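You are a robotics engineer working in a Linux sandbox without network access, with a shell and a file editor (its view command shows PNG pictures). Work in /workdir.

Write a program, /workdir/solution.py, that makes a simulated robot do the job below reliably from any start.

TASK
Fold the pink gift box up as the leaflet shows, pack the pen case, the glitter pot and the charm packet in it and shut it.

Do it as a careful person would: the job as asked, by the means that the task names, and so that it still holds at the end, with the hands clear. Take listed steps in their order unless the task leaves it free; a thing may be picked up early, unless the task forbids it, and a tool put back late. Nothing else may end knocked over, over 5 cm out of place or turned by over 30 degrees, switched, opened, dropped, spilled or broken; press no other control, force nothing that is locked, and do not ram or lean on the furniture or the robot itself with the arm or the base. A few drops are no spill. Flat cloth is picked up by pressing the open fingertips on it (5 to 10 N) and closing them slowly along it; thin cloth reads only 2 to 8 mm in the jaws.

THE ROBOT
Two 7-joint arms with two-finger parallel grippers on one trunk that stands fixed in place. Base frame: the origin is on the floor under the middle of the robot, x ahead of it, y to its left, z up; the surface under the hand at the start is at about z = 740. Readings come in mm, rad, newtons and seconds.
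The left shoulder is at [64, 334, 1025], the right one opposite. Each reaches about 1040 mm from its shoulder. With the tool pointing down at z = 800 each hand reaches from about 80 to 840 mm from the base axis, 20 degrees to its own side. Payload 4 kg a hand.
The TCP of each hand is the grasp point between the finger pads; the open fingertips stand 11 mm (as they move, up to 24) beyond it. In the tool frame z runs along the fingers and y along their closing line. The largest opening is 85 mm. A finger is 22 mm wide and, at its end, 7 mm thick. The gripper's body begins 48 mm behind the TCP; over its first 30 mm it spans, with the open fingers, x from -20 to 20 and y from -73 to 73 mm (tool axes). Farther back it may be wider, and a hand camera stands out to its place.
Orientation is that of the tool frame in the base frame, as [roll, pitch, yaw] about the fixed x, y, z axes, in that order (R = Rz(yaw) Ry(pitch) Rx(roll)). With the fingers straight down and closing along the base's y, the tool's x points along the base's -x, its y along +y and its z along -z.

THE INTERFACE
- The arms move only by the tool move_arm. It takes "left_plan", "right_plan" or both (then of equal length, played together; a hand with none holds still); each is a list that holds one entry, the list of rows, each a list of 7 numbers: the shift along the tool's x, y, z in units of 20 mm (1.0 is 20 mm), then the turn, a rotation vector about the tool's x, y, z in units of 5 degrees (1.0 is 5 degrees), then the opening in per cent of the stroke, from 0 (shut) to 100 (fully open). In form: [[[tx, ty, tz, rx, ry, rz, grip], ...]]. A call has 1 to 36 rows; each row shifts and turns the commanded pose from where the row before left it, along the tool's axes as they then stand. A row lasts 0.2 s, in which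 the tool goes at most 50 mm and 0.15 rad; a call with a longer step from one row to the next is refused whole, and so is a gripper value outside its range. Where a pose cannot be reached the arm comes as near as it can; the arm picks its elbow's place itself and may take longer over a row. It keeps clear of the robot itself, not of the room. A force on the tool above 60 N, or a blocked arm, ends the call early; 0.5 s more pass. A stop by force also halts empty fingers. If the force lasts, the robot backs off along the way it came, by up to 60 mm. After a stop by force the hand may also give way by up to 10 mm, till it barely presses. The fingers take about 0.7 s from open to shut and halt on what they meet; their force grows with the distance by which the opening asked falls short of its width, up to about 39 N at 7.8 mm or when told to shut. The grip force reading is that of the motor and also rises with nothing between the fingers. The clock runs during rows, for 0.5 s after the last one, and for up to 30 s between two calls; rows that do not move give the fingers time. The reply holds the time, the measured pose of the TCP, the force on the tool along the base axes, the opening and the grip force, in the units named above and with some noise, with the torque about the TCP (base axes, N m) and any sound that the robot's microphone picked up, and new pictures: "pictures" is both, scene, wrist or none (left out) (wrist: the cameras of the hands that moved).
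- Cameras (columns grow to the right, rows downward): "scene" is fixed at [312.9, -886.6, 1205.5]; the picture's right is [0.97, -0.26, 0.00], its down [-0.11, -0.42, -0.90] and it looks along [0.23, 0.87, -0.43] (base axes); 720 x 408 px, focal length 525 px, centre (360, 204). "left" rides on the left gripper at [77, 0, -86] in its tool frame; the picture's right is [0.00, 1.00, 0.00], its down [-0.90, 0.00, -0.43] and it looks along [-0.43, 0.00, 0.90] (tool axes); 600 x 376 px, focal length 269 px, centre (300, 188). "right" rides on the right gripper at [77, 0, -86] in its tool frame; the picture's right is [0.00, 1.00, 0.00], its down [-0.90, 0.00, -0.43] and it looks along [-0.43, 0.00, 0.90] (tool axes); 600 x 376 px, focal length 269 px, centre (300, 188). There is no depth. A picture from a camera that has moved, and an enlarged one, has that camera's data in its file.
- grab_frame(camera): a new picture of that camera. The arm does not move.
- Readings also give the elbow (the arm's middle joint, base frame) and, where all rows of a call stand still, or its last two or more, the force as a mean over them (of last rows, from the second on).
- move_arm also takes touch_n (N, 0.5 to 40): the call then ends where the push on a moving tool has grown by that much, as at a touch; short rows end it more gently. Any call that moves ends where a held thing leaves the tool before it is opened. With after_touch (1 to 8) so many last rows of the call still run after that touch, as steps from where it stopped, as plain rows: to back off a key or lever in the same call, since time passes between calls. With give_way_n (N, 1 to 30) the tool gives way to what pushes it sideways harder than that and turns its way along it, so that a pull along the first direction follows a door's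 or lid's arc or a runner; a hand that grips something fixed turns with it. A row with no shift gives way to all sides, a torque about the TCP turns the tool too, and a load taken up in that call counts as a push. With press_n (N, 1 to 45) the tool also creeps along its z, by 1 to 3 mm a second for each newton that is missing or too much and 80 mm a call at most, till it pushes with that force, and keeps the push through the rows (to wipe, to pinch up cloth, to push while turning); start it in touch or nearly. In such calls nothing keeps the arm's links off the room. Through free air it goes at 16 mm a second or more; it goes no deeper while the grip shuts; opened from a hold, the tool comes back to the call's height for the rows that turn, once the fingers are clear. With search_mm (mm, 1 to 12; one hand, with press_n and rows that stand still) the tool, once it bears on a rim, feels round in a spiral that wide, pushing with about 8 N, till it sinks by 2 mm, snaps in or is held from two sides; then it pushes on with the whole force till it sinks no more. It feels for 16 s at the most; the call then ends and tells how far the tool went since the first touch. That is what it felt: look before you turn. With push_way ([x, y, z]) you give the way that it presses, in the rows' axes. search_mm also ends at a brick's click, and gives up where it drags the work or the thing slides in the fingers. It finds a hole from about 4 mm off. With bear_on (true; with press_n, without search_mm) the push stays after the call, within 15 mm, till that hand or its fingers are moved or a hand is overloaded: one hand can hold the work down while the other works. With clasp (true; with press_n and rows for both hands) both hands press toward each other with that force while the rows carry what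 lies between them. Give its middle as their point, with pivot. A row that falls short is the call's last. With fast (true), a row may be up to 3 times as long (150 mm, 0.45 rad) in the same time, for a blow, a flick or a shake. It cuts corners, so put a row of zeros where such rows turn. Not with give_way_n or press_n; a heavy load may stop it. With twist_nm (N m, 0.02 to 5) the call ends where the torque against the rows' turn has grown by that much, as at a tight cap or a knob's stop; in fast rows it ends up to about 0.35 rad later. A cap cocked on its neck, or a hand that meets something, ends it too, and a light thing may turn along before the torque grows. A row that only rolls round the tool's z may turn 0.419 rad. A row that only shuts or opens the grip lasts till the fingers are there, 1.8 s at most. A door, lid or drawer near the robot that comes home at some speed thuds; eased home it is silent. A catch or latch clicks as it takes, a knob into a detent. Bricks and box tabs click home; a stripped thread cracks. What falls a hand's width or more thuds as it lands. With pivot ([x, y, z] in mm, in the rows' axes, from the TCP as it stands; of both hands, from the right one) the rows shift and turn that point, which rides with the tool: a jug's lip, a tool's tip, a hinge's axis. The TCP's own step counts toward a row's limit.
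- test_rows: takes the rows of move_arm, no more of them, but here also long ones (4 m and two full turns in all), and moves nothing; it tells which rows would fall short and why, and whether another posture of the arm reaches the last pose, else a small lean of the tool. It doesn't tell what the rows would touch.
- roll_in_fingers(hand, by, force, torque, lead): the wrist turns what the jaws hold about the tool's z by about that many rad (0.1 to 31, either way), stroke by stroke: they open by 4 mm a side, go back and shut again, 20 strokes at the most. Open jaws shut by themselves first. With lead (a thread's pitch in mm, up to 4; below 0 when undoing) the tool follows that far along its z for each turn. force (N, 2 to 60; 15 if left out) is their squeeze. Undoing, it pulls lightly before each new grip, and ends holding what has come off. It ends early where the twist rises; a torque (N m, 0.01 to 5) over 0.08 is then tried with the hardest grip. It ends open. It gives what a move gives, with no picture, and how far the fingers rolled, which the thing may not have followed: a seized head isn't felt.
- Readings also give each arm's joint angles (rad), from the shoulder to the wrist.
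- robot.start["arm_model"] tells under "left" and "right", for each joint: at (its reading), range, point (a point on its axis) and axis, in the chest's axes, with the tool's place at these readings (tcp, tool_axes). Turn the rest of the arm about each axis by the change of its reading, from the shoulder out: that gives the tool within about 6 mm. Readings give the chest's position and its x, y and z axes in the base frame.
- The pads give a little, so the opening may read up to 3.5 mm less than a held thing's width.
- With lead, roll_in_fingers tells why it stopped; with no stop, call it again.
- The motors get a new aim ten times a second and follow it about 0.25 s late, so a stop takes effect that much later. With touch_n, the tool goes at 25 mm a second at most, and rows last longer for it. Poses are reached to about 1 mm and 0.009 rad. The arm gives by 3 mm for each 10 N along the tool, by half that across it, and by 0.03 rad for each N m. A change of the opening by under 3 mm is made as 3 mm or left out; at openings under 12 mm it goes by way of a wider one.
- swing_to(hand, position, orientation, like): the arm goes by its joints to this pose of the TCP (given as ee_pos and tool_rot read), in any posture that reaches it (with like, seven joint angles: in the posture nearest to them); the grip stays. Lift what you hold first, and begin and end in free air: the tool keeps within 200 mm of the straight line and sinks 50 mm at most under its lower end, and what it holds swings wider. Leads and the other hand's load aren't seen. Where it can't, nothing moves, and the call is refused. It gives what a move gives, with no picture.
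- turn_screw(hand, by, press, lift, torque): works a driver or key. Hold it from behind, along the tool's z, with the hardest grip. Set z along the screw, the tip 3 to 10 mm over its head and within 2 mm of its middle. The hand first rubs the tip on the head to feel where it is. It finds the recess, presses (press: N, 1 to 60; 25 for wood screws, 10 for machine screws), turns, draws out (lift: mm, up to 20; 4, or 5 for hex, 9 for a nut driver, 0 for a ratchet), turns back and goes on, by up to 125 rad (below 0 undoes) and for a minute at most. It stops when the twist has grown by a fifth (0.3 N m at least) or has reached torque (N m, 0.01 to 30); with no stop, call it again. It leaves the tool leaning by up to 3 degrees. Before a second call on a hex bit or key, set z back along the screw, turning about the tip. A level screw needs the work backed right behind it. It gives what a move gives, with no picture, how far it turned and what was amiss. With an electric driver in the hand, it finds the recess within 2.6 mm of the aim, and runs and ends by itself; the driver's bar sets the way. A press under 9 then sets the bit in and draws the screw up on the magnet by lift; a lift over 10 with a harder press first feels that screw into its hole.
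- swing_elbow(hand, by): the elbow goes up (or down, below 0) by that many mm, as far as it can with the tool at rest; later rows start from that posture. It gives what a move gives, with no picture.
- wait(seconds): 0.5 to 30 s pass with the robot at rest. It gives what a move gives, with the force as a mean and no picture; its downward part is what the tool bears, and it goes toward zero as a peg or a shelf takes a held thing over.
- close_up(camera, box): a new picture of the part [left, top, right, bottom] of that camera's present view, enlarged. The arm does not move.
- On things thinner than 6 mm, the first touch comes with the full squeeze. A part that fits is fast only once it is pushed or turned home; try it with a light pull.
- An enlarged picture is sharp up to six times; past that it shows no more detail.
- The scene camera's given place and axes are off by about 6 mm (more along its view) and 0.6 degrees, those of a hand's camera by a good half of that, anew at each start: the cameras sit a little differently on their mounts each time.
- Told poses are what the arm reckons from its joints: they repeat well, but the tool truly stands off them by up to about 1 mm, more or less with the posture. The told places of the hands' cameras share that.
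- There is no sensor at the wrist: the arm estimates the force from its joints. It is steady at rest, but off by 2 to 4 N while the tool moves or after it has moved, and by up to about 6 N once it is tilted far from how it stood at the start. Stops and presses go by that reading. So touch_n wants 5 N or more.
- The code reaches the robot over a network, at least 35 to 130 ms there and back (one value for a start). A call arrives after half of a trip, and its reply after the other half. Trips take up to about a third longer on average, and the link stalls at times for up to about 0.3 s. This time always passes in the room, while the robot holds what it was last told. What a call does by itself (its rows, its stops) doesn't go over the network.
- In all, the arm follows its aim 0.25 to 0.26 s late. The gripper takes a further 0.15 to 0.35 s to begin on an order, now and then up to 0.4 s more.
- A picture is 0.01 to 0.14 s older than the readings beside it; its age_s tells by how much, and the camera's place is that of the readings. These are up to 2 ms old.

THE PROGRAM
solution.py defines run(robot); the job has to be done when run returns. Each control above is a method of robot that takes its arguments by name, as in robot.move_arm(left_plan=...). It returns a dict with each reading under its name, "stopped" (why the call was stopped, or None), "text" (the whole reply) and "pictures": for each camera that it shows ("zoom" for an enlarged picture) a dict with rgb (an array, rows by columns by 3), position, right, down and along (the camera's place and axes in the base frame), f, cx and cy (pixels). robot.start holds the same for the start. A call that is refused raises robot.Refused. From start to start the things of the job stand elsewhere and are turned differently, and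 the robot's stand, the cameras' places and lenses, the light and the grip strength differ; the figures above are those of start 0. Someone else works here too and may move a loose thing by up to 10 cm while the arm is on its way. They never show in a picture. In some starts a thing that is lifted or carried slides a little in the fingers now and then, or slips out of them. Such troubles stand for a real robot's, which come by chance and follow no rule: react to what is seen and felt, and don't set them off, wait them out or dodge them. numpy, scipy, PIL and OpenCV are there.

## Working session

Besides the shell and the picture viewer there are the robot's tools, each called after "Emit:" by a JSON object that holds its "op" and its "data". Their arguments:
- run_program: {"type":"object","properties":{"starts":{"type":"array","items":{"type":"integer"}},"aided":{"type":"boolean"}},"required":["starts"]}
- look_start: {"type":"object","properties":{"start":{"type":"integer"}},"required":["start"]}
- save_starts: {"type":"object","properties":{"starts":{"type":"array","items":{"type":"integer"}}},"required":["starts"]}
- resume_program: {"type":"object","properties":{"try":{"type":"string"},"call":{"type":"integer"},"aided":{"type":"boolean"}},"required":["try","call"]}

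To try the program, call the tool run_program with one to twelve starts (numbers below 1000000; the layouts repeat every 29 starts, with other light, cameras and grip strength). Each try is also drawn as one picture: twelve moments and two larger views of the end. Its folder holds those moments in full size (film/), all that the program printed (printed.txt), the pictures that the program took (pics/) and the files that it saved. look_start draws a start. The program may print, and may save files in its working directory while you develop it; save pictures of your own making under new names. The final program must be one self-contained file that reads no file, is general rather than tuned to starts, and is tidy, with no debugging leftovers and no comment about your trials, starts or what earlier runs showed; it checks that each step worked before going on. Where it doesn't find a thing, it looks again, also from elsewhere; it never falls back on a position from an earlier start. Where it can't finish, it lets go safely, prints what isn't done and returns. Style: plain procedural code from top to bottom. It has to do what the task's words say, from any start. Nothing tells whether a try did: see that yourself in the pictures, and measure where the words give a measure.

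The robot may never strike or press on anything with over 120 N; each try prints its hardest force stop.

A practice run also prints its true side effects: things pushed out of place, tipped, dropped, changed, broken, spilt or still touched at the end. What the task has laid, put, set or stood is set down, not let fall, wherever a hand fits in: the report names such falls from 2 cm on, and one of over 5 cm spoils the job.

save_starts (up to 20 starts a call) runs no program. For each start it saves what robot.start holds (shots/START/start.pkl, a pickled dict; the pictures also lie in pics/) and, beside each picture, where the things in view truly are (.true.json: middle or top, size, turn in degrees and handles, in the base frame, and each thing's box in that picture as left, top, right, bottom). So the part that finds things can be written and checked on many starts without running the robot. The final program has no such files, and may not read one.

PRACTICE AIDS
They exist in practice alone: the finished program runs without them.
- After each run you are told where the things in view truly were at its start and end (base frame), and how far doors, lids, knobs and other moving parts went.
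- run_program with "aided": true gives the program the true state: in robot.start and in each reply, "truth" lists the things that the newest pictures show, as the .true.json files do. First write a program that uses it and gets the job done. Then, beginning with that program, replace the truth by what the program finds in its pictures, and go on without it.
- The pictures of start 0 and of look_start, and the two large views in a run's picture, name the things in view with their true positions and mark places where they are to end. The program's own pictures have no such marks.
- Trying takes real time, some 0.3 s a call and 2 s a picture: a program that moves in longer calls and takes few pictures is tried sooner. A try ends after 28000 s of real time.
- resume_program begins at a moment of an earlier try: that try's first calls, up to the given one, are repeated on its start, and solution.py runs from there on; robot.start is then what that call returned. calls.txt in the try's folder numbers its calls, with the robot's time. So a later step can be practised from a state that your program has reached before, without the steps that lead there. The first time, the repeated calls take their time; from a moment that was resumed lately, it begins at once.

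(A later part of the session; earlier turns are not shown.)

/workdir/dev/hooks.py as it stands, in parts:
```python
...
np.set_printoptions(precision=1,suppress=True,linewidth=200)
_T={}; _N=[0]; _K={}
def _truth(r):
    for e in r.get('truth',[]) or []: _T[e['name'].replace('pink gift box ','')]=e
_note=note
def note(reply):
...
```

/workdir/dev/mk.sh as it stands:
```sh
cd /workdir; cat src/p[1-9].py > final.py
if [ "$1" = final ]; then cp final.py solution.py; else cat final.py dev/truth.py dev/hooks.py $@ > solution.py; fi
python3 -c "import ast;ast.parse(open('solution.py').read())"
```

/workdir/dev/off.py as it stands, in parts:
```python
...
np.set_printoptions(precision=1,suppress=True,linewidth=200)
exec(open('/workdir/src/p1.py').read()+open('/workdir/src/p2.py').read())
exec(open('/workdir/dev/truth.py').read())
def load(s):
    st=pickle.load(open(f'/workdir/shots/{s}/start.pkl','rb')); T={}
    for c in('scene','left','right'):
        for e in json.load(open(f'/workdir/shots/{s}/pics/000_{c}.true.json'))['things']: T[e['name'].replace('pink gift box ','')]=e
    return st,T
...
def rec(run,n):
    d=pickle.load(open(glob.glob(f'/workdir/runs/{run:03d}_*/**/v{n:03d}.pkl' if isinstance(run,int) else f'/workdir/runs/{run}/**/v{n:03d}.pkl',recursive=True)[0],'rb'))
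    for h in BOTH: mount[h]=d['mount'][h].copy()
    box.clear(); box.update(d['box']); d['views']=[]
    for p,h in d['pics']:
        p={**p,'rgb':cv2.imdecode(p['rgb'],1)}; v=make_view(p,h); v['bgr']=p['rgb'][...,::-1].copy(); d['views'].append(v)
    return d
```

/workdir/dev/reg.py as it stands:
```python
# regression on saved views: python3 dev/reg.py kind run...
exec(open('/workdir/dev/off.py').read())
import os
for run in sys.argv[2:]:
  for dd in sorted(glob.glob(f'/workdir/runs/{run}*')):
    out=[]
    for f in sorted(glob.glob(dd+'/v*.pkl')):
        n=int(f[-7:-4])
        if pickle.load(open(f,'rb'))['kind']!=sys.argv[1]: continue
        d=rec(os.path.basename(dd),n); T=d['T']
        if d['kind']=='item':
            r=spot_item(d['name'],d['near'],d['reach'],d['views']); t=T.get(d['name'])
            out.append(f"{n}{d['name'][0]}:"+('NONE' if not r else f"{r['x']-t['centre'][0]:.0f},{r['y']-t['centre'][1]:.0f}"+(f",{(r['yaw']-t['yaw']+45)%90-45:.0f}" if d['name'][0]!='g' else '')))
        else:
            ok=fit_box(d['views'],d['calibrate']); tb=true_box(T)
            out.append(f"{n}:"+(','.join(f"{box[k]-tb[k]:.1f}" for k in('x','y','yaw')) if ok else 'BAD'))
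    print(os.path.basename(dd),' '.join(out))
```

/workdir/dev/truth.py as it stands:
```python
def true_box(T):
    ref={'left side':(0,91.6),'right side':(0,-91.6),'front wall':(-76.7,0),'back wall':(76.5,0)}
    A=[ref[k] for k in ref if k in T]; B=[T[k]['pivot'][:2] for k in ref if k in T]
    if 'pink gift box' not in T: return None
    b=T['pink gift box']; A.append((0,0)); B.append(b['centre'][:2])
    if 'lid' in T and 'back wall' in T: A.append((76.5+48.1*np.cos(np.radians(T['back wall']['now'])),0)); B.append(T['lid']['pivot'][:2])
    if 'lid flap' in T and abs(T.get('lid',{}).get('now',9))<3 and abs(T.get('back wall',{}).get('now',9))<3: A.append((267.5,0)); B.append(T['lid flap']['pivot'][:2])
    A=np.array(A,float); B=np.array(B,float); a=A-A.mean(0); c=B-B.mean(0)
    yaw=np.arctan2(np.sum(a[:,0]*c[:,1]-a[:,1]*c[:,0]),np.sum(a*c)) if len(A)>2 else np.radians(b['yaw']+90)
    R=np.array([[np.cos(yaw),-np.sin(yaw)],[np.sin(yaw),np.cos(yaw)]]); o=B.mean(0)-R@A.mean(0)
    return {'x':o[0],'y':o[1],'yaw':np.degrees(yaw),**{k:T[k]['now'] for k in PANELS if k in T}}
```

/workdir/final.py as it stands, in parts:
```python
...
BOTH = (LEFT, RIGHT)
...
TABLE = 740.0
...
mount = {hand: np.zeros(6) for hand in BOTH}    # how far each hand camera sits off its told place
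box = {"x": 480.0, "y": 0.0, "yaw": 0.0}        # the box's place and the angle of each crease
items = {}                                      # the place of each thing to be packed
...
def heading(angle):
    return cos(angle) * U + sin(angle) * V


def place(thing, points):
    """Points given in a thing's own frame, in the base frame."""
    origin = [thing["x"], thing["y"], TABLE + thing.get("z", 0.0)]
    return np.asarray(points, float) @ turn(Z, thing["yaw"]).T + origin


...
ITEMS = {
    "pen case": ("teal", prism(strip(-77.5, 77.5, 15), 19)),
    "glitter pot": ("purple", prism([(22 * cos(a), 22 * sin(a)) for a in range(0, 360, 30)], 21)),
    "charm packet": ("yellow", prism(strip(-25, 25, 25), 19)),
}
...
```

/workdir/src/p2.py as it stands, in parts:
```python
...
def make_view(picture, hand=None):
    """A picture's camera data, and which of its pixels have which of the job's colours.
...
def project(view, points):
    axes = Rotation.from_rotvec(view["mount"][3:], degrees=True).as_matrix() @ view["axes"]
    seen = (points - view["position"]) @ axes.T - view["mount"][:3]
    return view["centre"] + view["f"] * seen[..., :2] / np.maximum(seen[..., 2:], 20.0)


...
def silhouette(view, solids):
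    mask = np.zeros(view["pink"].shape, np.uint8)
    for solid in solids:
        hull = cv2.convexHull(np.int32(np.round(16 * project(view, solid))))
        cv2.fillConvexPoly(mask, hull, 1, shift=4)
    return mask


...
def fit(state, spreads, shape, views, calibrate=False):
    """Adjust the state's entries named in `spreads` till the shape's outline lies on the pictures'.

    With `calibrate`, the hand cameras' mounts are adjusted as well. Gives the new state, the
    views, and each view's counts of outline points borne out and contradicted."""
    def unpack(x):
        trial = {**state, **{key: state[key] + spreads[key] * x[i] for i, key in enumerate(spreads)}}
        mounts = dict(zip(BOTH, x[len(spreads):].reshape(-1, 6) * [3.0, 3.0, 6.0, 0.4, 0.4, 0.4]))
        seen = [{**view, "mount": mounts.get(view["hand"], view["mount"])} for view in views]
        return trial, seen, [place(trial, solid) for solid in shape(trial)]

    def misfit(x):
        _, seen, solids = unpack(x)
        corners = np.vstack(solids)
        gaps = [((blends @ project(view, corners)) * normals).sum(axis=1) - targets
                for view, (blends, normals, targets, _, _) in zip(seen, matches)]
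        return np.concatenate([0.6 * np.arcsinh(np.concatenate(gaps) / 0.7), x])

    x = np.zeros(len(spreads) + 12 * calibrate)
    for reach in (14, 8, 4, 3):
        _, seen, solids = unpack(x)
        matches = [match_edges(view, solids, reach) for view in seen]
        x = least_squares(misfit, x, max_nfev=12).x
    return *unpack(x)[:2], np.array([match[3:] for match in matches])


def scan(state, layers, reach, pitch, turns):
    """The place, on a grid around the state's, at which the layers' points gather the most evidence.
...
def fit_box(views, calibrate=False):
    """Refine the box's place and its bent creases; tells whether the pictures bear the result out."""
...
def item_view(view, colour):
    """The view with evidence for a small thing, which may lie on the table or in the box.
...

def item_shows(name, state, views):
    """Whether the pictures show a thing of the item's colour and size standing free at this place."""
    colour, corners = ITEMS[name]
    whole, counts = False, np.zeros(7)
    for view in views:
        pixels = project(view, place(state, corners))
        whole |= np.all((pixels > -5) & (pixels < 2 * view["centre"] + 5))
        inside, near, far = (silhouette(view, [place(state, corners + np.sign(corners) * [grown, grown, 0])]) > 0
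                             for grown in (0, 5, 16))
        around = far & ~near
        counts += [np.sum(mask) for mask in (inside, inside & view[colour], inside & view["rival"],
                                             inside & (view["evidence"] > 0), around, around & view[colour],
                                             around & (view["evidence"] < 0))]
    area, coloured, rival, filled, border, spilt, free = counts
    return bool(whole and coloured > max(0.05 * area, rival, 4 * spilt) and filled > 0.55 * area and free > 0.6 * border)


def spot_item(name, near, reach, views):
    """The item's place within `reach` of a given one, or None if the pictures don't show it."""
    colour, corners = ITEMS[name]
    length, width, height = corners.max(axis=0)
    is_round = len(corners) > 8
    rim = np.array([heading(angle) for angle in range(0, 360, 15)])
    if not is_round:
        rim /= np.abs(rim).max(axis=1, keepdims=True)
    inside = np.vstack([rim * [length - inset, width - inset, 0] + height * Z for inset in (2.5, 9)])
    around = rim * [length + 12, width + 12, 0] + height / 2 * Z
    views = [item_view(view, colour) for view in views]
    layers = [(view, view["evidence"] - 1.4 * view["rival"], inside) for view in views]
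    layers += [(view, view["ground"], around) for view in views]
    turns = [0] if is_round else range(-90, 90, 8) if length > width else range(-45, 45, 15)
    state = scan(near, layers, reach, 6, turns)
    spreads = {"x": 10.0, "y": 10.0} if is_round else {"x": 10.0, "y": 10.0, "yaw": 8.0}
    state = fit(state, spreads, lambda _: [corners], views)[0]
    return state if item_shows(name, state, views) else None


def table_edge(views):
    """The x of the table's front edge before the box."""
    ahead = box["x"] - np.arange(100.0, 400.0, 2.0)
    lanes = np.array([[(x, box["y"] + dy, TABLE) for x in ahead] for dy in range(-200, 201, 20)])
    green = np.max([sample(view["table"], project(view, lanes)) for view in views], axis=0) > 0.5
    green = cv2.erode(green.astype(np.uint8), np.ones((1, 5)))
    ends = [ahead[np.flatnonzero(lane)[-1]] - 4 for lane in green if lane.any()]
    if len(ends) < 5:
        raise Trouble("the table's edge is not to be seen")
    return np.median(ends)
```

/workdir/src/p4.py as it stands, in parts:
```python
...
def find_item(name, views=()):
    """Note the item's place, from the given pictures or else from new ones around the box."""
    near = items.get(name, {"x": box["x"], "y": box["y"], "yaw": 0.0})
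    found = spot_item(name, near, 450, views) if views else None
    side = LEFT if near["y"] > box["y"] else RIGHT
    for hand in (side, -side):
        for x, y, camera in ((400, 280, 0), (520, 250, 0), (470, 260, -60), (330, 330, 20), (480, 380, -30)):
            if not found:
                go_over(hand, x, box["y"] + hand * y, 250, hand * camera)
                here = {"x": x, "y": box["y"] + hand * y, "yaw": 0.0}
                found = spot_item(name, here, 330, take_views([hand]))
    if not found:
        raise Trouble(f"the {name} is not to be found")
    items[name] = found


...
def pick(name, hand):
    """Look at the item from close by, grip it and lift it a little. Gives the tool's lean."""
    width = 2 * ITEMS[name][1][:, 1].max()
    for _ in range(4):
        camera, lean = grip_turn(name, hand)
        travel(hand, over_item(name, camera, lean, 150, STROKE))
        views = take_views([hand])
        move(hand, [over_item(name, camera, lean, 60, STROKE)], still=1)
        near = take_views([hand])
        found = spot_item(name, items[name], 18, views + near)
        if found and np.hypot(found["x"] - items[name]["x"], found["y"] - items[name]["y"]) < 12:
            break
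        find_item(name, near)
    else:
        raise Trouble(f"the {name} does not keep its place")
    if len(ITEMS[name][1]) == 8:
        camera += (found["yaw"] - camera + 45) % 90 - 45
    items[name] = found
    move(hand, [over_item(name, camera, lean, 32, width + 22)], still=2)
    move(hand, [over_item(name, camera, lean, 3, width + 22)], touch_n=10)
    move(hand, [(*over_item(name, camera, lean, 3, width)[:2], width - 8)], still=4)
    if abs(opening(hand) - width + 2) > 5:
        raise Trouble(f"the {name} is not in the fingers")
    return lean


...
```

```bash
cd /workdir && cat > dev/t.py <<'E'
exec(open('/workdir/dev/off.py').read())
src=open('/workdir/src/p2.py').read(); a=src.index('def item_shows'); b=src.index('def spot_item')
exec(src[a:b].replace("    return bool(whole","    print('   ',name,round(state['x']),round(state['y']),'true',T[name]['centre'][:2],whole,counts.astype(int))\n    return bool(whole"))
d=rec(40,29); T=d['T']; print(spot_item(d['name'],d['near'],d['reach'],d['views']))
for s in (1,2,4,6,9,14):
    st,T=load(s); tb=true_box(T); P=st['pictures']
    for h in BOTH: mount[h]=np.zeros(6)
    vs=[make_view(P['left'],1),make_view(P['right'],-1)]
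    box.clear(); box.update(tb); fit_box(vs,True); print(s)
    for n in list(ITEMS)[:2]: spot_item(n,{'x':box['x'],'y':box['y'],'yaw':0},450,vs)
E
python3 dev/t.py
```

```text
    pen case 463 221 true [464.0, 223.0] False [3791 1738    0 2646 3160    0 3160]
None
1
    pen case 866 23 true [566.0, 242.0] True [3461    0   49 2967 2265    0 1501]
    glitter pot 874 -296 true [425.0, -336.0] True [1133    0   18 1058 1447    0 1068]
2
    pen case 502 142 true [506.0, 144.0] True [2999 1715    0 2458 2768    0 2768]
    glitter pot 753 -507 true [423.0, -399.0] True [1330 1153    0 1191 1572  626  866]
4
    pen case 794 174 true [482.0, 355.0] True [3828    0    0 3418 2626    0 1488]
    glitter pot 709 -307 true [391.0, -180.0] True [1186  933    0  963 1468  436  958]
6
    pen case 572 336 true [573.0, 338.0] True [2558 1370    0 2094 2532    0 2527]
    glitter pot 894 -349 true [467.0, -228.0] True [ 939  717    0  727 1054  439  608]
9
    pen case 418 347 true [421.0, 348.0] False [3705 1933    0 3046 2762    0 2762]
    glitter pot 898 -299 true [417.0, -193.0] True [1184 1022    0 1046 1418  715  689]
14
    pen case 431 281 true [432.0, 288.0] True [2975 1708    0 2379 2660    0 2660]
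    glitter pot 651 -364 true [368.0, -254.0] True [1660 1372    0 1401 2156  696 1420]
```

```bash
cd /workdir && python3 - <<'E'
s=open('src/p2.py').read()
a=s.index('def item_shows'); b=s.index('def table_edge')
s=s[:a]+'''def item_shows(name, state, views):
    """Whether the pictures show a thing of the item's colour and size standing free at this place."""
    colour, corners = ITEMS[name]
    counts = np.zeros(7)
    for view in views:
        inside, near, far = (silhouette(view, [place(state, corners + np.sign(corners) * [grown, grown, 0])]) > 0
                             for grown in (0, 5, 16))
        around = far & ~near
        counts += [np.sum(mask) for mask in (inside, inside & view[colour], inside & view["rival"],
                                             inside & (view["evidence"] > 0), around, around & view[colour],
                                             around & (view["evidence"] < 0))]
    area, coloured, rival, filled, border, spilt, free = counts
    return coloured > max(0.05 * area, rival, 4 * spilt) and filled > 0.55 * area and free > 0.6 * border


def patches(view, colour, largest):
    """The area and the place on the table of each patch of that colour, up to the largest area."""
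    _, _, stats, centres = cv2.connectedComponentsWithStats(view[colour].astype(np.uint8))
    rays = np.c_[(centres - view["centre"]) / view["f"], np.ones(len(centres))] @ view["axes"]
    depths = (TABLE + 15 - view["position"][2]) / np.minimum(rays[:, 2], -0.05)
    areas = stats[:, cv2.CC_STAT_AREA] * (depths / view["f"]) ** 2 / np.maximum(-rays[:, 2], 0.05)
    places = view["position"] + depths[:, None] * rays
    return [(area, x, y) for area, (x, y, _) in zip(areas[1:], places[1:]) if 60 < area < largest]


def spot_item(name, near, reach, views):
    """The item's place within `reach` of a given one, or None if the pictures don't show it."""
    colour, corners = ITEMS[name]
    length, width, height = corners.max(axis=0)
    is_round = len(corners) > 8
    rim = np.array([heading(angle) for angle in range(0, 360, 15)])
    if not is_round:
        rim /= np.abs(rim).max(axis=1, keepdims=True)
    inside = np.vstack([rim * [length - inset, width - inset, 0] + height * Z for inset in (2.5, 9)])
    around = rim * [length + 9, width + 9, 0] + height / 2 * Z
    views = [item_view(view, colour) for view in views]
    layers = [(view, view["evidence"] - 1.4 * view["rival"], inside) for view in views]
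    layers += [(view, view["ground"], around) for view in views]
    turns = [0] if is_round else range(-90, 90, 5) if length > width else range(-45, 45, 9)
    spreads = {"x": 10.0, "y": 10.0} if is_round else {"x": 10.0, "y": 10.0, "yaw": 8.0}
    candidates = [(area, x, y) for view in views for area, x, y in patches(view, colour, 12 * length * width)
                  if np.hypot(x - near["x"], y - near["y"]) < reach]
    for _, x, y in sorted(candidates, reverse=True)[:8]:
        state = scan({**near, "x": x, "y": y}, layers, length, 4, turns)
        state = fit(state, spreads, lambda _: [corners], views)[0]
        if item_shows(name, state, views):
            return state
    return None


'''+s[b:]
open('src/p2.py','w').write(s)
s=open('src/p4.py').read()
s=s.replace('spot_item(name, near, 450, views)','spot_item(name, near, 550, views)').replace('spot_item(name, here, 330,','spot_item(name, here, 400,')
s=s.replace('''        found = spot_item(name, items[name], 18, views + near)
''','''        found = spot_item(name, items[name], 80, views + near)
''')
open('src/p4.py','w').write(s)
E
sed -i "s/r=spot_item(d\['name'\],d\['near'\],d\['reach'\]/r=spot_item(d['name'],d['near'],max(80,d['reach'])/" dev/reg.py
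cat > dev/t.py <<'E'
exec(open('/workdir/dev/off.py').read())
for s in range(15):
    st,T=load(s); tb=true_box(T); P=st['pictures']
    for h in BOTH: mount[h]=np.zeros(6)
    vs=[make_view(P['left'],1),make_view(P['right'],-1)]
    box.clear(); box.update(tb); fit_box(vs,True); o=[]
    for n in ITEMS:
        vis=[bool(np.all((p>0)&(p<[600,376]))) for p in (project(v,np.array(T[n]['centre'])+[[-20,0,0],[20,0,0]]) for v in vs)]
        r=spot_item(n,{'x':box['x'],'y':box['y'],'yaw':0},550,vs); o.append((sum(vis),r and np.array([r['x']-T[n]['centre'][0],r['y']-T[n]['centre'][1],(r['yaw']-T[n]['yaw']+45)%90-45]).round().astype(int).tolist()))
    print(s,o)
E
(python3 dev/t.py & python3 dev/reg.py item 040; wait)
```

```text
040_start12 2p:-2,-4,1 3g:-1,-0 4c:0,0,0 27p:-2,-2,2 28p:-3,-2,3 29p:-1,-2,0 30p:-2,-3,0 31p:-2,-3,0 32p:-1,-2,0 33p:0,-3,0 34p:-1,-3,0 35p:-1,-3,0 36p:-1,-2,-0 37p:-2,-2,2 38p:-3,-2,2 39p:-1,-2,-0 41p:-2,-3,0 42p:-2,-2,2 43p:-1,-2,0 44p:-2,-3,0 45p:2,-2,0 46p:-1,-2,0 47p:-1,-3,0 48p:-1,-2,0 49p:-1,-2,0 50p:-1,-3,0 51p:-2,-2,2 52p:-1,-2,-0 54p:-2,-3,0 55p:-2,-1,3 56p:-1,-2,0 57p:-2,-3,0 58p:-2,-3,0 59p:-1,-2,0 60p:-1,-3,0 61p:-1,-3,0 62p:-1,-2,0 63p:-2,-3,0 64p:-2,-3,0 65p:-1,-2,0
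0 [(1, [-2, -2, 0]), (2, [-1, 0, -22]), (2, [-3, 1, 1])]
1 [(1, [-1, -1, 0]), (1, [1, 2, -2]), (1, [0, 2, 0])]
2 [(1, [-4, -2, 0]), (1, [-1, 0, 2]), (2, [-2, 1, 0])]
3 [(1, [3, -1, 1]), (0, [4, 2, 5]), (2, [3, 1, 1])]
4 [(1, [0, -2, 0]), (1, [1, 0, 12]), (1, [1, 0, 1])]
5 [(1, [1, -2, 0]), (0, None), (1, [1, -1, 0])]
6 [(1, [0, -1, 1]), (1, [308, 756, 28]), (1, [-1, 4, 2])]
7 [(1, [3, -2, 1]), (1, [2, 4, 24]), (2, [2, 3, 0])]
8 [(1, [2, -3, 0]), (0, [-2, 3, -33]), (1, [-1, 1, 3])]
9 [(1, [-3, -1, 0]), (1, [-3, 3, 4]), (1, [-4, 5, 0])]
10 [(1, [-1, -3, 0]), (0, [0, -2, -10]), (1, [-1, -1, 1])]
11 [(1, [3, -1, 0]), (0, [2, 0, 11]), (2, [-1, 1, 0])]
12 [(1, [1, -4, 1]), (1, [1, 2, -1]), (2, [1, 1, 2])]
13 [(0, [8, -2, -4]), (0, None), (1, [-4, 2, 0])]
14 [(1, [-1, -7, 0]), (1, [-2, -3, -20]), (2, [-4, -2, 0])]
```

```bash
cd /workdir && python3 - <<'E'
s=open('src/p2.py').read()
a=s.index('def item_shows'); b=s.index('def patches')
s=s[:a]+'''def item_likeness(name, state, views):
    """How well the pictures show a thing of the item's colour and size lying free here; 0 if they don't."""
    colour, corners = ITEMS[name]
    counts = np.zeros(8)
    for view in views:
        inside, near, far = (silhouette(view, [place(state, corners + np.sign(corners) * [grown, grown, 0])]) > 0
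                             for grown in (0, 5, 16))
        around = far & ~near
        counts += [np.sum(inside & mask) for mask in (True, view[colour], view["rival"], view["evidence"] > 0)] \\
            + [np.sum(around & mask) for mask in (True, view[colour], view["ground"], view["evidence"] < 0)]
    area, coloured, rival, filled, border, spilt, ground, free = counts
    if coloured > max(0.05 * area, rival, 6 * spilt) and filled > 0.55 * area and min(free, 2 * ground) > 0.65 * border:
        return filled / area + ground / border - 3 * spilt / coloured
    return 0.0


'''+s[b:]
s=s.replace('''    for _, x, y in sorted(candidates, reverse=True)[:8]:
        state = scan({**near, "x": x, "y": y}, layers, length, 4, turns)
        state = fit(state, spreads, lambda _: [corners], views)[0]
        if item_shows(name, state, views):
            return state
    return None
''','''    best, best_likeness = None, 0.0
    for _, x, y in sorted(candidates, reverse=True)[:8]:
        state = scan({**near, "x": x, "y": y}, layers, length, 4, turns)
        state = fit(state, spreads, lambda _: [corners], views)[0]
        likeness = item_likeness(name, state, views)
        if likeness > best_likeness:
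            best, best_likeness = state, likeness
    return best
''')
open('src/p2.py','w').write(s)
E
(python3 dev/t.py | tr '\n' ' ' | sed 's/([012], //g;s/)//g' & python3 dev/reg.py item 040 | cut -c1-300; wait); bash dev/mk.sh; grep -n "" runs/040_start12/calls.txt | awk '$2>=645 && $2<=668' | head -12
```

```text
040_start12 2p:-2,-4,1 3g:-1,-0 4c:0,0,0 27p:-2,-2,2 28p:-3,-2,3 29p:-1,-2,0 30p:-2,-3,0 31p:-2,-3,0 32p:-1,-2,0 33p:0,-3,0 34p:-1,-3,0 35p:-1,-3,0 36p:-1,-2,-0 37p:-2,-2,2 38p:-3,-2,2 39p:-1,-2,-0 41p:-2,-3,0 42p:-2,-2,2 43p:-1,-2,0 44p:-2,-3,0 45p:2,-2,0 46p:-1,-2,0 47p:-1,-3,0 48p:-1,-2,0 49p:-1,
0 [[-2, -2, 0], [-1, 0, -22], [-3, 1, 1]] 1 [[-1, -1, 0], [1, 2, -2], [0, 2, 0]] 2 [[-4, -2, 0], [-1, 0, 2], [-2, 1, 0]] 3 [[3, -1, 1], [4, 2, 5], [3, 1, 1]] 4 [[0, -2, 0], [1, 0, 12], [1, 0, 1]] 5 [[1, -2, 0], None, [1, -1, 0]] 6 [[0, -1, 1], [0, 2, 28], [-1, 4, 2]] 7 [[3, -2, 1], [2, 4, 24], [2, 3, 0]] 8 [[2, -3, 0], [-2, 3, -33], [-1, 1, 3]] 9 [[-3, -1, 0], [-3, 3, 4], [-4, 5, 0]] 10 [[-1, -3, 0], [0, -2, -10], [-1, -1, 1]] 11 [[3, -1, 0], [2, 0, 11], [-1, 1, 0]] 12 [[1, -4, 1], [1, 2, -1], [1, 1, 2]] 13 [[8, -2, -4], None, [-4, 2, 0]] 14 [[-1, -7, 0], [-2, -3, -20], [-4, -2, 0]] 269:269 646.0 s move_arm
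270:270 647.1 s move_arm
271:271 649.4 s swing_to
272:272 651.0 s swing_to
273:273 651.0 s grab_frame
274:274 651.1 s grab_frame
275:275 657.8 s swing_to
276:276 659.7 s move_arm
277:277 664.3 s swing_to
278:278 664.4 s grab_frame
279:279 665.8 s move_arm
280:280 665.8 s grab_frame
```

```bash
cd /workdir && python3 - <<'E'
s=open('dev/hooks.py').read()
s=s.replace("_T={}; _N=[0]; _K={}","""_T={}; _N=[0]; _K={}
import builtins as _b
def print(*a):
    with open('log.txt','a') as f: _b.print(*a,file=f)""")
open('dev/hooks.py','w').write(s)
E
cat > dev/lg.sh <<'E'
# lg.sh run-prefix [grep pattern]
for d in /workdir/runs/$1*; do echo "#### $(basename $d)"; if [ -n "$2" ]; then grep -E "$2" $d/log.txt; else cat $d/log.txt; fi | cut -c1-200; done
E
bash dev/mk.sh
```

```text
(no output)
```

Emit:
{"op": "run_program", "data": {"starts": [1,9], "aided": true}}

```text
start 1: the program ran to its end; ended at 1076 s after 458 calls; force stops 0; side effects: none; picture: runs/041_start1/film.png
truly, at the start (base frame, mm): pink gift box middle [554.0, -119.0, 741.0], turned -126.0 degrees; pen case middle [566.0, 242.0, 749.0], turned 111.0 degrees; pink gift box inside top [556.0, -120.0, 743.0], turned -126.0 degrees; glitter pot middle [425.0, -336.0, 750.0], turned -88.0 degrees; charm packet middle [525.0, -341.0, 749.0], turned -82.0 degrees; pink gift box left front ear middle [539.0, 35.0, 741.0], turned to -0.0 degrees (shut 90.0, open 0.0); pink gift box left side middle [622.0, -25.0, 741.0], turned to 0.0 degrees (shut 90.0, open 0.0); pink gift box inner wall middle [429.0, -28.0, 741.0], turned to 0.0 degrees (shut 90.0, open 0.0); pink gift box wall top middle [450.0, -44.0, 741.0], turned to -0.0 degrees (shut 90.0, open 0.0); pink gift box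 front wall middle [473.0, -60.0, 741.0], turned to -0.0 degrees (shut 90.0, open 0.0); pink gift box right back ear middle [568.0, -271.0, 741.0], turned to 0.0 degrees (shut 90.0, open 0.0); pink gift box right lid wing middle [655.0, -321.0, 741.0], turned to 0.0 degrees (shut 90.0, open 0.0); pink gift box right side middle [487.0, -213.0, 741.0], turned to 0.0 degrees (shut 90.0, open 0.0); pink gift box left back ear middle [703.0, -84.0, 741.0], turned to 0.0 degrees (shut 90.0, open 0.0); pink gift box back wall middle [636.0, -178.0, 741.0], turned to -0.0 degrees (shut 90.0, open 0.0); pink gift box right front ear middle [404.0, -153.0, 741.0], turned to -0.0 degrees (shut 90.0, open 0.0)
truly, at the end (base frame, mm): pink gift box middle [353.0, -129.0, 741.0], turned -104.0 degrees; pen case middle [383.0, -135.0, 752.0], turned 164.0 degrees; pink gift box inside top [355.0, -130.0, 743.0], turned -104.0 degrees; glitter pot middle [347.0, -89.0, 753.0], turned -103.0 degrees; charm packet middle [320.0, -152.0, 752.0], turned -107.0 degrees; pink gift box lid flap middle [510.0, -169.0, 907.0], turned to 54.8 degrees (shut 90.0, open 0.0); pink gift box left lid wing middle [503.0, -73.0, 833.0], turned to 75.4 degrees (shut 90.0, open 0.0); pink gift box right lid wing middle [459.0, -246.0, 833.0], turned to 89.1 degrees (shut 90.0, open 0.0); pink gift box lid middle [496.0, -165.0, 824.0], turned to 51.2 degrees (shut 90.0, open 0.0); pink gift box left back ear middle [438.0, -84.0, 766.0], turned to 93.1 degrees (shut 90.0, open 0.0); pink gift box right back ear middle [407.0, -209.0, 765.0], turned to 93.7 degrees (shut 90.0, open 0.0); pink gift box left side middle [376.0, -40.0, 766.0], turned to 88.9 degrees (shut 90.0, open 0.0); pink gift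 box back wall middle [450.0, -154.0, 749.0], turned to 18.2 degrees (shut 90.0, open 0.0); pink gift box right side middle [331.0, -217.0, 766.0], turned to 91.4 degrees (shut 90.0, open 0.0); pink gift box wall top middle [282.0, -111.0, 790.0], turned to 84.8 degrees (shut 90.0, open 0.0); pink gift box inner wall middle [285.0, -112.0, 767.0], turned to 94.3 degrees (shut 90.0, open 0.0)
truly, parts that move: pink gift box left front ear turns from 90 (shut) to 0 (open) degrees: -0 at the start, -77 to 162.7 on the way, 89.8 at the end; pink gift box left side turns from 90 (shut) to 0 (open) degrees: 0 at the start, -0.2 to 160.3 on the way, 88.9 at the end; pink gift box inner wall turns from 90 (shut) to 0 (open) degrees: 0 at the start, 0 to 109.6 on the way, 94.3 at the end; pink gift box wall top turns from 90 (shut) to 0 (open) degrees: -0 at the start, -0 to 89.7 on the way, 84.8 at the end; pink gift box front wall turns from 90 (shut) to 0 (open) degrees: -0 at the start, -0.1 to 90.6 on the way, 89.4 at the end; pink gift box right back ear turns from 90 (shut) to 0 (open) degrees: 0 at the start, -78.5 to 158.8 on the way, 93.7 at the end; pink gift box right lid wing turns from 90 (shut) to 0 (open) degrees: 0 at the start, 0 to 150 on the way, 89.1 at the end; pink gift box right side turns from 90 (shut) to 0 (open) degrees: 0 at the start, -0.1 to 160.8 on the way, 91.4 at the end

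start 9: the program ran to its end; ended at 88 s after 28 calls; force stops 0; side effects: none; picture: runs/041_start9/film.png
truly, at the start (base frame, mm): pink gift box middle [450.0, 100.0, 741.0], turned -54.0 degrees; pen case middle [421.0, 348.0, 749.0], turned -72.0 degrees; pink gift box inside top [452.0, 101.0, 743.0], turned -54.0 degrees; glitter pot middle [417.0, -193.0, 750.0], turned -94.0 degrees; charm packet middle [542.0, -189.0, 749.0], turned -79.0 degrees; pink gift box right front ear middle [434.0, -54.0, 741.0], turned to -0.0 degrees (shut 90.0, open 0.0); pink gift box left back ear middle [465.0, 252.0, 741.0], turned to 0.0 degrees (shut 90.0, open 0.0); pink gift box right side middle [518.0, 6.0, 741.0], turned to 0.0 degrees (shut 90.0, open 0.0); pink gift box left lid wing middle [551.0, 301.0, 741.0], turned to 0.0 degrees (shut 90.0, open 0.0); pink gift box back wall middle [532.0, 158.0, 741.0], turned to -0.0 degrees (shut 90.0, open 0.0); pink gift box left side middle [383.0, 194.0, 741.0], turned to 0.0 degrees (shut 90.0, open 0.0); pink gift box lid middle [610.0, 214.0, 741.0], turned to 0.0 degrees (shut 90.0, open 0.0); pink gift box wall top middle [346.0, 25.0, 741.0], turned to -0.0 degrees (shut 90.0, open 0.0); pink gift box inner wall middle [324.0, 10.0, 741.0], turned to -0.0 degrees (shut 90.0, open 0.0); pink gift box front wall middle [368.0, 41.0, 741.0], turned to -0.0 degrees (shut 90.0, open 0.0); pink gift box right back ear middle [599.0, 64.0, 741.0], turned to 0.0 degrees (shut 90.0, open 0.0)
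truly, at the end (base frame, mm): pink gift box middle [450.0, 100.0, 741.0], turned -54.0 degrees; pen case middle [421.0, 348.0, 749.0], turned -72.0 degrees; pink gift box inside top [452.0, 101.0, 743.0], turned -54.0 degrees; glitter pot middle [417.0, -193.0, 750.0], turned -94.0 degrees; charm packet middle [542.0, -189.0, 749.0], turned -79.0 degrees; pink gift box right front ear middle [434.0, -54.0, 741.0], turned to -0.0 degrees (shut 90.0, open 0.0); pink gift box left back ear middle [465.0, 252.0, 741.0], turned to 0.0 degrees (shut 90.0, open 0.0); pink gift box left side middle [383.0, 194.0, 741.0], turned to 0.0 degrees (shut 90.0, open 0.0); pink gift box left lid wing middle [551.0, 301.0, 741.0], turned to 0.0 degrees (shut 90.0, open 0.0); pink gift box right side middle [518.0, 6.0, 741.0], turned to 0.0 degrees (shut 90.0, open 0.0); pink gift box wall top middle [346.0, 25.0, 741.0], turned to -0.0 degrees (shut 90.0, open 0.0); pink gift box inner wall middle [324.0, 10.0, 741.0], turned to -0.0 degrees (shut 90.0, open 0.0); pink gift box front wall middle [368.0, 41.0, 741.0], turned to -0.0 degrees (shut 90.0, open 0.0); pink gift box back wall middle [532.0, 158.0, 741.0], turned to -0.0 degrees (shut 90.0, open 0.0); pink gift box left front ear middle [300.0, 134.0, 741.0], turned to -0.0 degrees (shut 90.0, open 0.0); pink gift box lid middle [610.0, 214.0, 741.0], turned to 0.0 degrees (shut 90.0, open 0.0)
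truly, parts that move: pink gift box right front ear turns from 90 (shut) to 0 (open) degrees: -0 at the start, -0 to -0 on the way, -0 at the end; pink gift box left back ear turns from 90 (shut) to 0 (open) degrees: 0 at the start, 0 to 0 on the way, 0 at the end; pink gift box right side turns from 90 (shut) to 0 (open) degrees: 0 at the start, 0 to 0 on the way, 0 at the end; pink gift box left lid wing turns from 90 (shut) to 0 (open) degrees: 0 at the start, 0 to 0 on the way, 0 at the end; pink gift box back wall turns from 90 (shut) to 0 (open) degrees: -0 at the start, -0 to -0 on the way, -0 at the end; pink gift box left side turns from 90 (shut) to 0 (open) degrees: 0 at the start, 0 to 0 on the way, 0 at the end; pink gift box lid turns from 90 (shut) to 0 (open) degrees: 0 at the start, 0 to 0 on the way, 0 at the end; pink gift box wall top turns from 90 (shut) to 0 (open) degrees: -0 at the start, -0 to -0 on the way, -0 at the end
```

```bash
cd /workdir; bash dev/lg.sh 041
```

```text
#### 041_start1
  v1 t=35 n=4 ok (555,-119,-35.9) err [ 1.   0.5 -0.2]
   mount [2.96, -1.12, 5.83, -0.13, 0.08, -0.22] [-4.22, 0.07, 0.34, -0.3, -0.16, -0.09]
   table_edge -> 299.5
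  v2 pen case (566,240,22) err -0.3 -1.7 0.9 z=749 tilt=0
  v3 glitter pot (425,-334,0) err 0.0 1.6 -2.0 z=750 tilt=0
  v4 charm packet (525,-339,7) err 0.4 1.9 -0.5 z=749 tilt=0
   clear_lane -> -116.1
== set the blank square [494, -116]
  v5 t=43 n=2 ok (556,-119,-35.9) err [ 1.3  0.2 -0.2]
  v6 t=69 n=2 ok (495,-116,-0.2) err [-3.7  4.6 19.1]
== fold the right side and its ears [-1]
  v7 t=86 n=1 ok (495,-116,-0.2) err [-3.9  4.2 19.1]
   bite -> 10.3
  v8 t=128 n=1 ok (495,-116,-0.0) err [-3.9  3.8 19.4] RS=93/96 RFE=-43/-45 RBE=-43/-45
  v9 t=169 n=2 ok (496,-114,-1.0) err [-4.3  4.3 19. ] RS=91/88 RFE=98/98 RBE=96/94
== fold the left side and its ears [1]
  v10 t=185 n=1 ok (496,-113,-1.0) err [-4.3  5.  18.9]
   bite -> 14.3
  v11 t=228 n=1 ok (496,-115,-0.9) err [-4.6  4.1 18.9] LS=94/96 LFE=-45/-44 LBE=-44/-44 RFE=101/98
  v12 t=272 n=2 ok (496,-115,-0.9) err [-4.2  3.9 18.9] LS=89/88 LFE=98/96 LBE=94/93
== fold the front wall []
  v13 t=287 n=1 ok (496,-114,-0.9) err [-5.   4.6 18.9]
   bite -> 12.9
   raise_front done t=310 {'LFE': 95.8, 'LS': 87.9, 'IW': 18.1, 'WT': 64.6, 'FW': 73.5, 'RBE': 93.6, 'RS': 88.0, 'LBE': 93.1, 'RFE': 98.0}
   roll_inner_wall done t=333 {'LFE': 89.6, 'LS': 91.5, 'IW': 106.3, 'WT': 72.4, 'FW': 89.7, 'RS': 91.5, 'RFE': 89.6}
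   TEXT heard: click, click
   press_tabs done t=348 {'IW': 92.5, 'WT': 86.6}
  v14 t=356 n=2 ok (498,-117,-1.0) err [-4.1  3.2 18.9] FW=90/89 WT=87/87 IW=90/92 LS=92/92 LFE=98/90 RS=95/92 RFE=101/90
== draw the box nearer [415, -117]
  v15 t=379 n=2 ok (417,-117,-0.0) err [-13.8   6.7  16.6]
== crease the lid's wings and flap [1]
  v16 t=395 n=1 ok (417,-117,0.2) err [1.8 0.1 0.3]
   bite -> 14.0
  v17 t=436 n=1 ok (419,-117,-0.5) err [ 1.6 -0.6  0. ] LLW=99/88
  v18 t=445 n=2 ok (418,-117,-0.7) err [ 1.9  0.2 -0.1] LLW=92/88
== crease the lid's wings and flap [-1]
  v19 t=461 n=1 BAD (418,-117,-0.7) err [ 1.6  0.1 -0.1]
  v20 t=461 n=1 BAD (418,-117,-0.7) err [ 1.6  0.1 -0.1]
  v21 t=465 n=1 ok (418,-117,-0.8) err [ 1.7  0.1 -0.2] WT=85/85
   bite -> 14.2
  v22 t=506 n=1 BAD (418,-117,-0.8) err [ 1.2 -0.3 -0.4] RLW=99/89
  v23 t=506 n=1 BAD (418,-117,-0.8) err [ 1.2 -0.3 -0.4]
  v24 t=508 n=1 ok (419,-116,-0.8) err [ 1.6  0.4 -0.5]
   bite -> 10.7
  v25 t=550 n=1 BAD (419,-116,-0.8) err [ 2.3 -0.3 -0.3] LF=57/53
  v26 t=550 n=1 BAD (419,-116,-0.8) err [ 2.3 -0.3 -0.3]
  v27 t=553 n=1 ok (419,-116,-1.1) err [ 2.3  0.  -0.5]
  v28 t=560 n=2 ok (419,-115,-1.0) err [ 2.6  0.3 -0.3] RLW=94/89
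== lift the lid []
  v29 t=576 n=1 ok (418,-115,-0.8) err [ 2.  -0.7  0.1]
  v30 t=626 n=2 ok (418,-115,-0.7) err [ 1.6 -0.2 -0.1] WT=82/85 BW=20/21 RLW=91/89
== stand the back wall up []
  v31 t=642 n=1 ok (418,-115,-1.0) err [ 1.8 -0.1 -0.2]
   push_lid_up done t=656 {'RLW': 89.2, 'BW': 90.6, 'LLW': 84.9, 'lid': 7.2, 'LF': 53.1}
  v32 t=683 n=2 ok (414,-117,-3.2) err [ 0.8 -0.7 -0.1] BW=44/44 LLW=90/85
== pack the pen case ['pen case']
  v33 pen case (566,242,21) err 0.4 -0.3 0.3 z=749 tilt=0
pack the pen case: a move ended early: stopped in row 1 (left hand): the force on the tool changed by as much as was asked; the commanded pose now lies on the row's line, as far along as the tool got
  v34 t=734 n=2 ok (408,-141,-12.2) err [ 0.8 -0.1 -0.1]
   TEXT heard: thud
  v35 pen case NONE
  v36 pen case NONE
  v37 pen case (468,-18,-74) err -0.6 -4.4 2.3 z=779 tilt=24
  v38 pen case (472,-10,-68) err 2.6 4.1 8.0 z=779 tilt=24
pack the pen case: a move ended early: stopped in row 7 (left hand): the held thing left the tool; the commanded pose is now the measured one
  v39 t=793 n=2 ok (407,-141,-12.2) err [ 0.5 -0.1  0. ] WT=79/85
  v40 pen case NONE
  v41 pen case (448,-142,-93) err 0.2 -1.4 -0.9 z=752 tilt=0
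  v42 pen case (448,-142,-92) err -0.3 -1.3 -0.5 z=752 tilt=0
  v43 t=850 n=2 ok (407,-141,-12.2) err [-0.2 -0.1  0. ]
  v44 pen case (445,-154,78) err -0.3 -5.6 -0.1 z=752 tilt=0
== pack the glitter pot ['glitter pot']
  v45 glitter pot (425,-334,0) err -0.4 1.9 -2.0 z=750 tilt=0
  v46 t=896 n=2 ok (407,-141,-12.2) err [-0.1 -0.2  0. ] WT=76/85
  v47 glitter pot (395,-101,-12) err 1.7 -0.5 -3.2 z=753 tilt=0
== pack the charm packet ['charm packet']
  v48 charm packet (525,-339,8) err -0.5 2.0 0.2 z=749 tilt=0
  v49 t=942 n=2 ok (407,-141,-12.2) err [-0.4 -0.2  0. ]
  v50 charm packet (380,-166,-13) err 1.1 1.2 -1.3 z=752 tilt=0
== shut the lid []
  v51 t=968 n=1 ok (409,-142,-12.4) err [ 1.5 -0.5 -0.4]
   push_lid_up done t=979 {'BW': 42.0}
  v52 t=1040 n=2 BAD (409,-142,-12.4) err [ 55.7 -12.7   1.7] BW=90/18 lid=0/51 LF=88/55 LS=93/89 LLW=92/75
  v53 t=1040 n=2 BAD (359,-132,-12.4) err [ 5.7 -2.7  1.7]
  v54 t=1045 n=2 BAD (409,-142,-12.4) err [ 55.7 -12.7   1.7]
  v55 t=1045 n=2 BAD (419,-142,-12.4) err [ 65.7 -12.7   1.7]
  v56 t=1052 n=2 BAD (409,-142,-12.4) err [ 55.7 -12.7   1.7]
  v57 t=1052 n=2 BAD (409,-142,-12.4) err [ 55.7 -12.7   1.7]
shut the lid: the box is not to be made out
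  v58 t=1058 n=2 BAD (409,-142,-12.4) err [ 55.7 -12.7   1.7] lid=90/51
  v59 t=1058 n=2 BAD (359,-132,-12.4) err [ 5.7 -2.7  1.7]
  v60 t=1064 n=2 BAD (409,-142,-12.4) err [ 55.7 -12.7   1.7]
  v61 t=1064 n=2 BAD (359,-132,-12.4) err [ 5.7 -2.7  1.7]
  v62 t=1072 n=2 BAD (409,-142,-12.4) err [ 55.7 -12.7   1.7]
  v63 t=1072 n=2 BAD (359,-132,-12.4) err [ 5.7 -2.7  1.7]
Not done: the box is not to be made out
#### 041_start9
  v1 t=42 n=4 BAD (450,100,36.0) err [-0.4  0.4  0.5]
   mount [0.0, 0.0, 0.0, 0.0, 0.0, 0.0] [0.0, 0.0, 0.0, 0.0, 0.0, 0.0]
  v2 t=64 n=4 BAD (450,100,36.0) err [-0.4  0.4  0.5]
   mount [0.0, 0.0, 0.0, 0.0, 0.0, 0.0] [0.0, 0.0, 0.0, 0.0, 0.0, 0.0]
  v3 t=86 n=4 BAD (450,100,36.0) err [-0.4  0.4  0.5]
   mount [0.0, 0.0, 0.0, 0.0, 0.0, 0.0] [0.0, 0.0, 0.0, 0.0, 0.0, 0.0]
Not done: the flat box is not to be found
```

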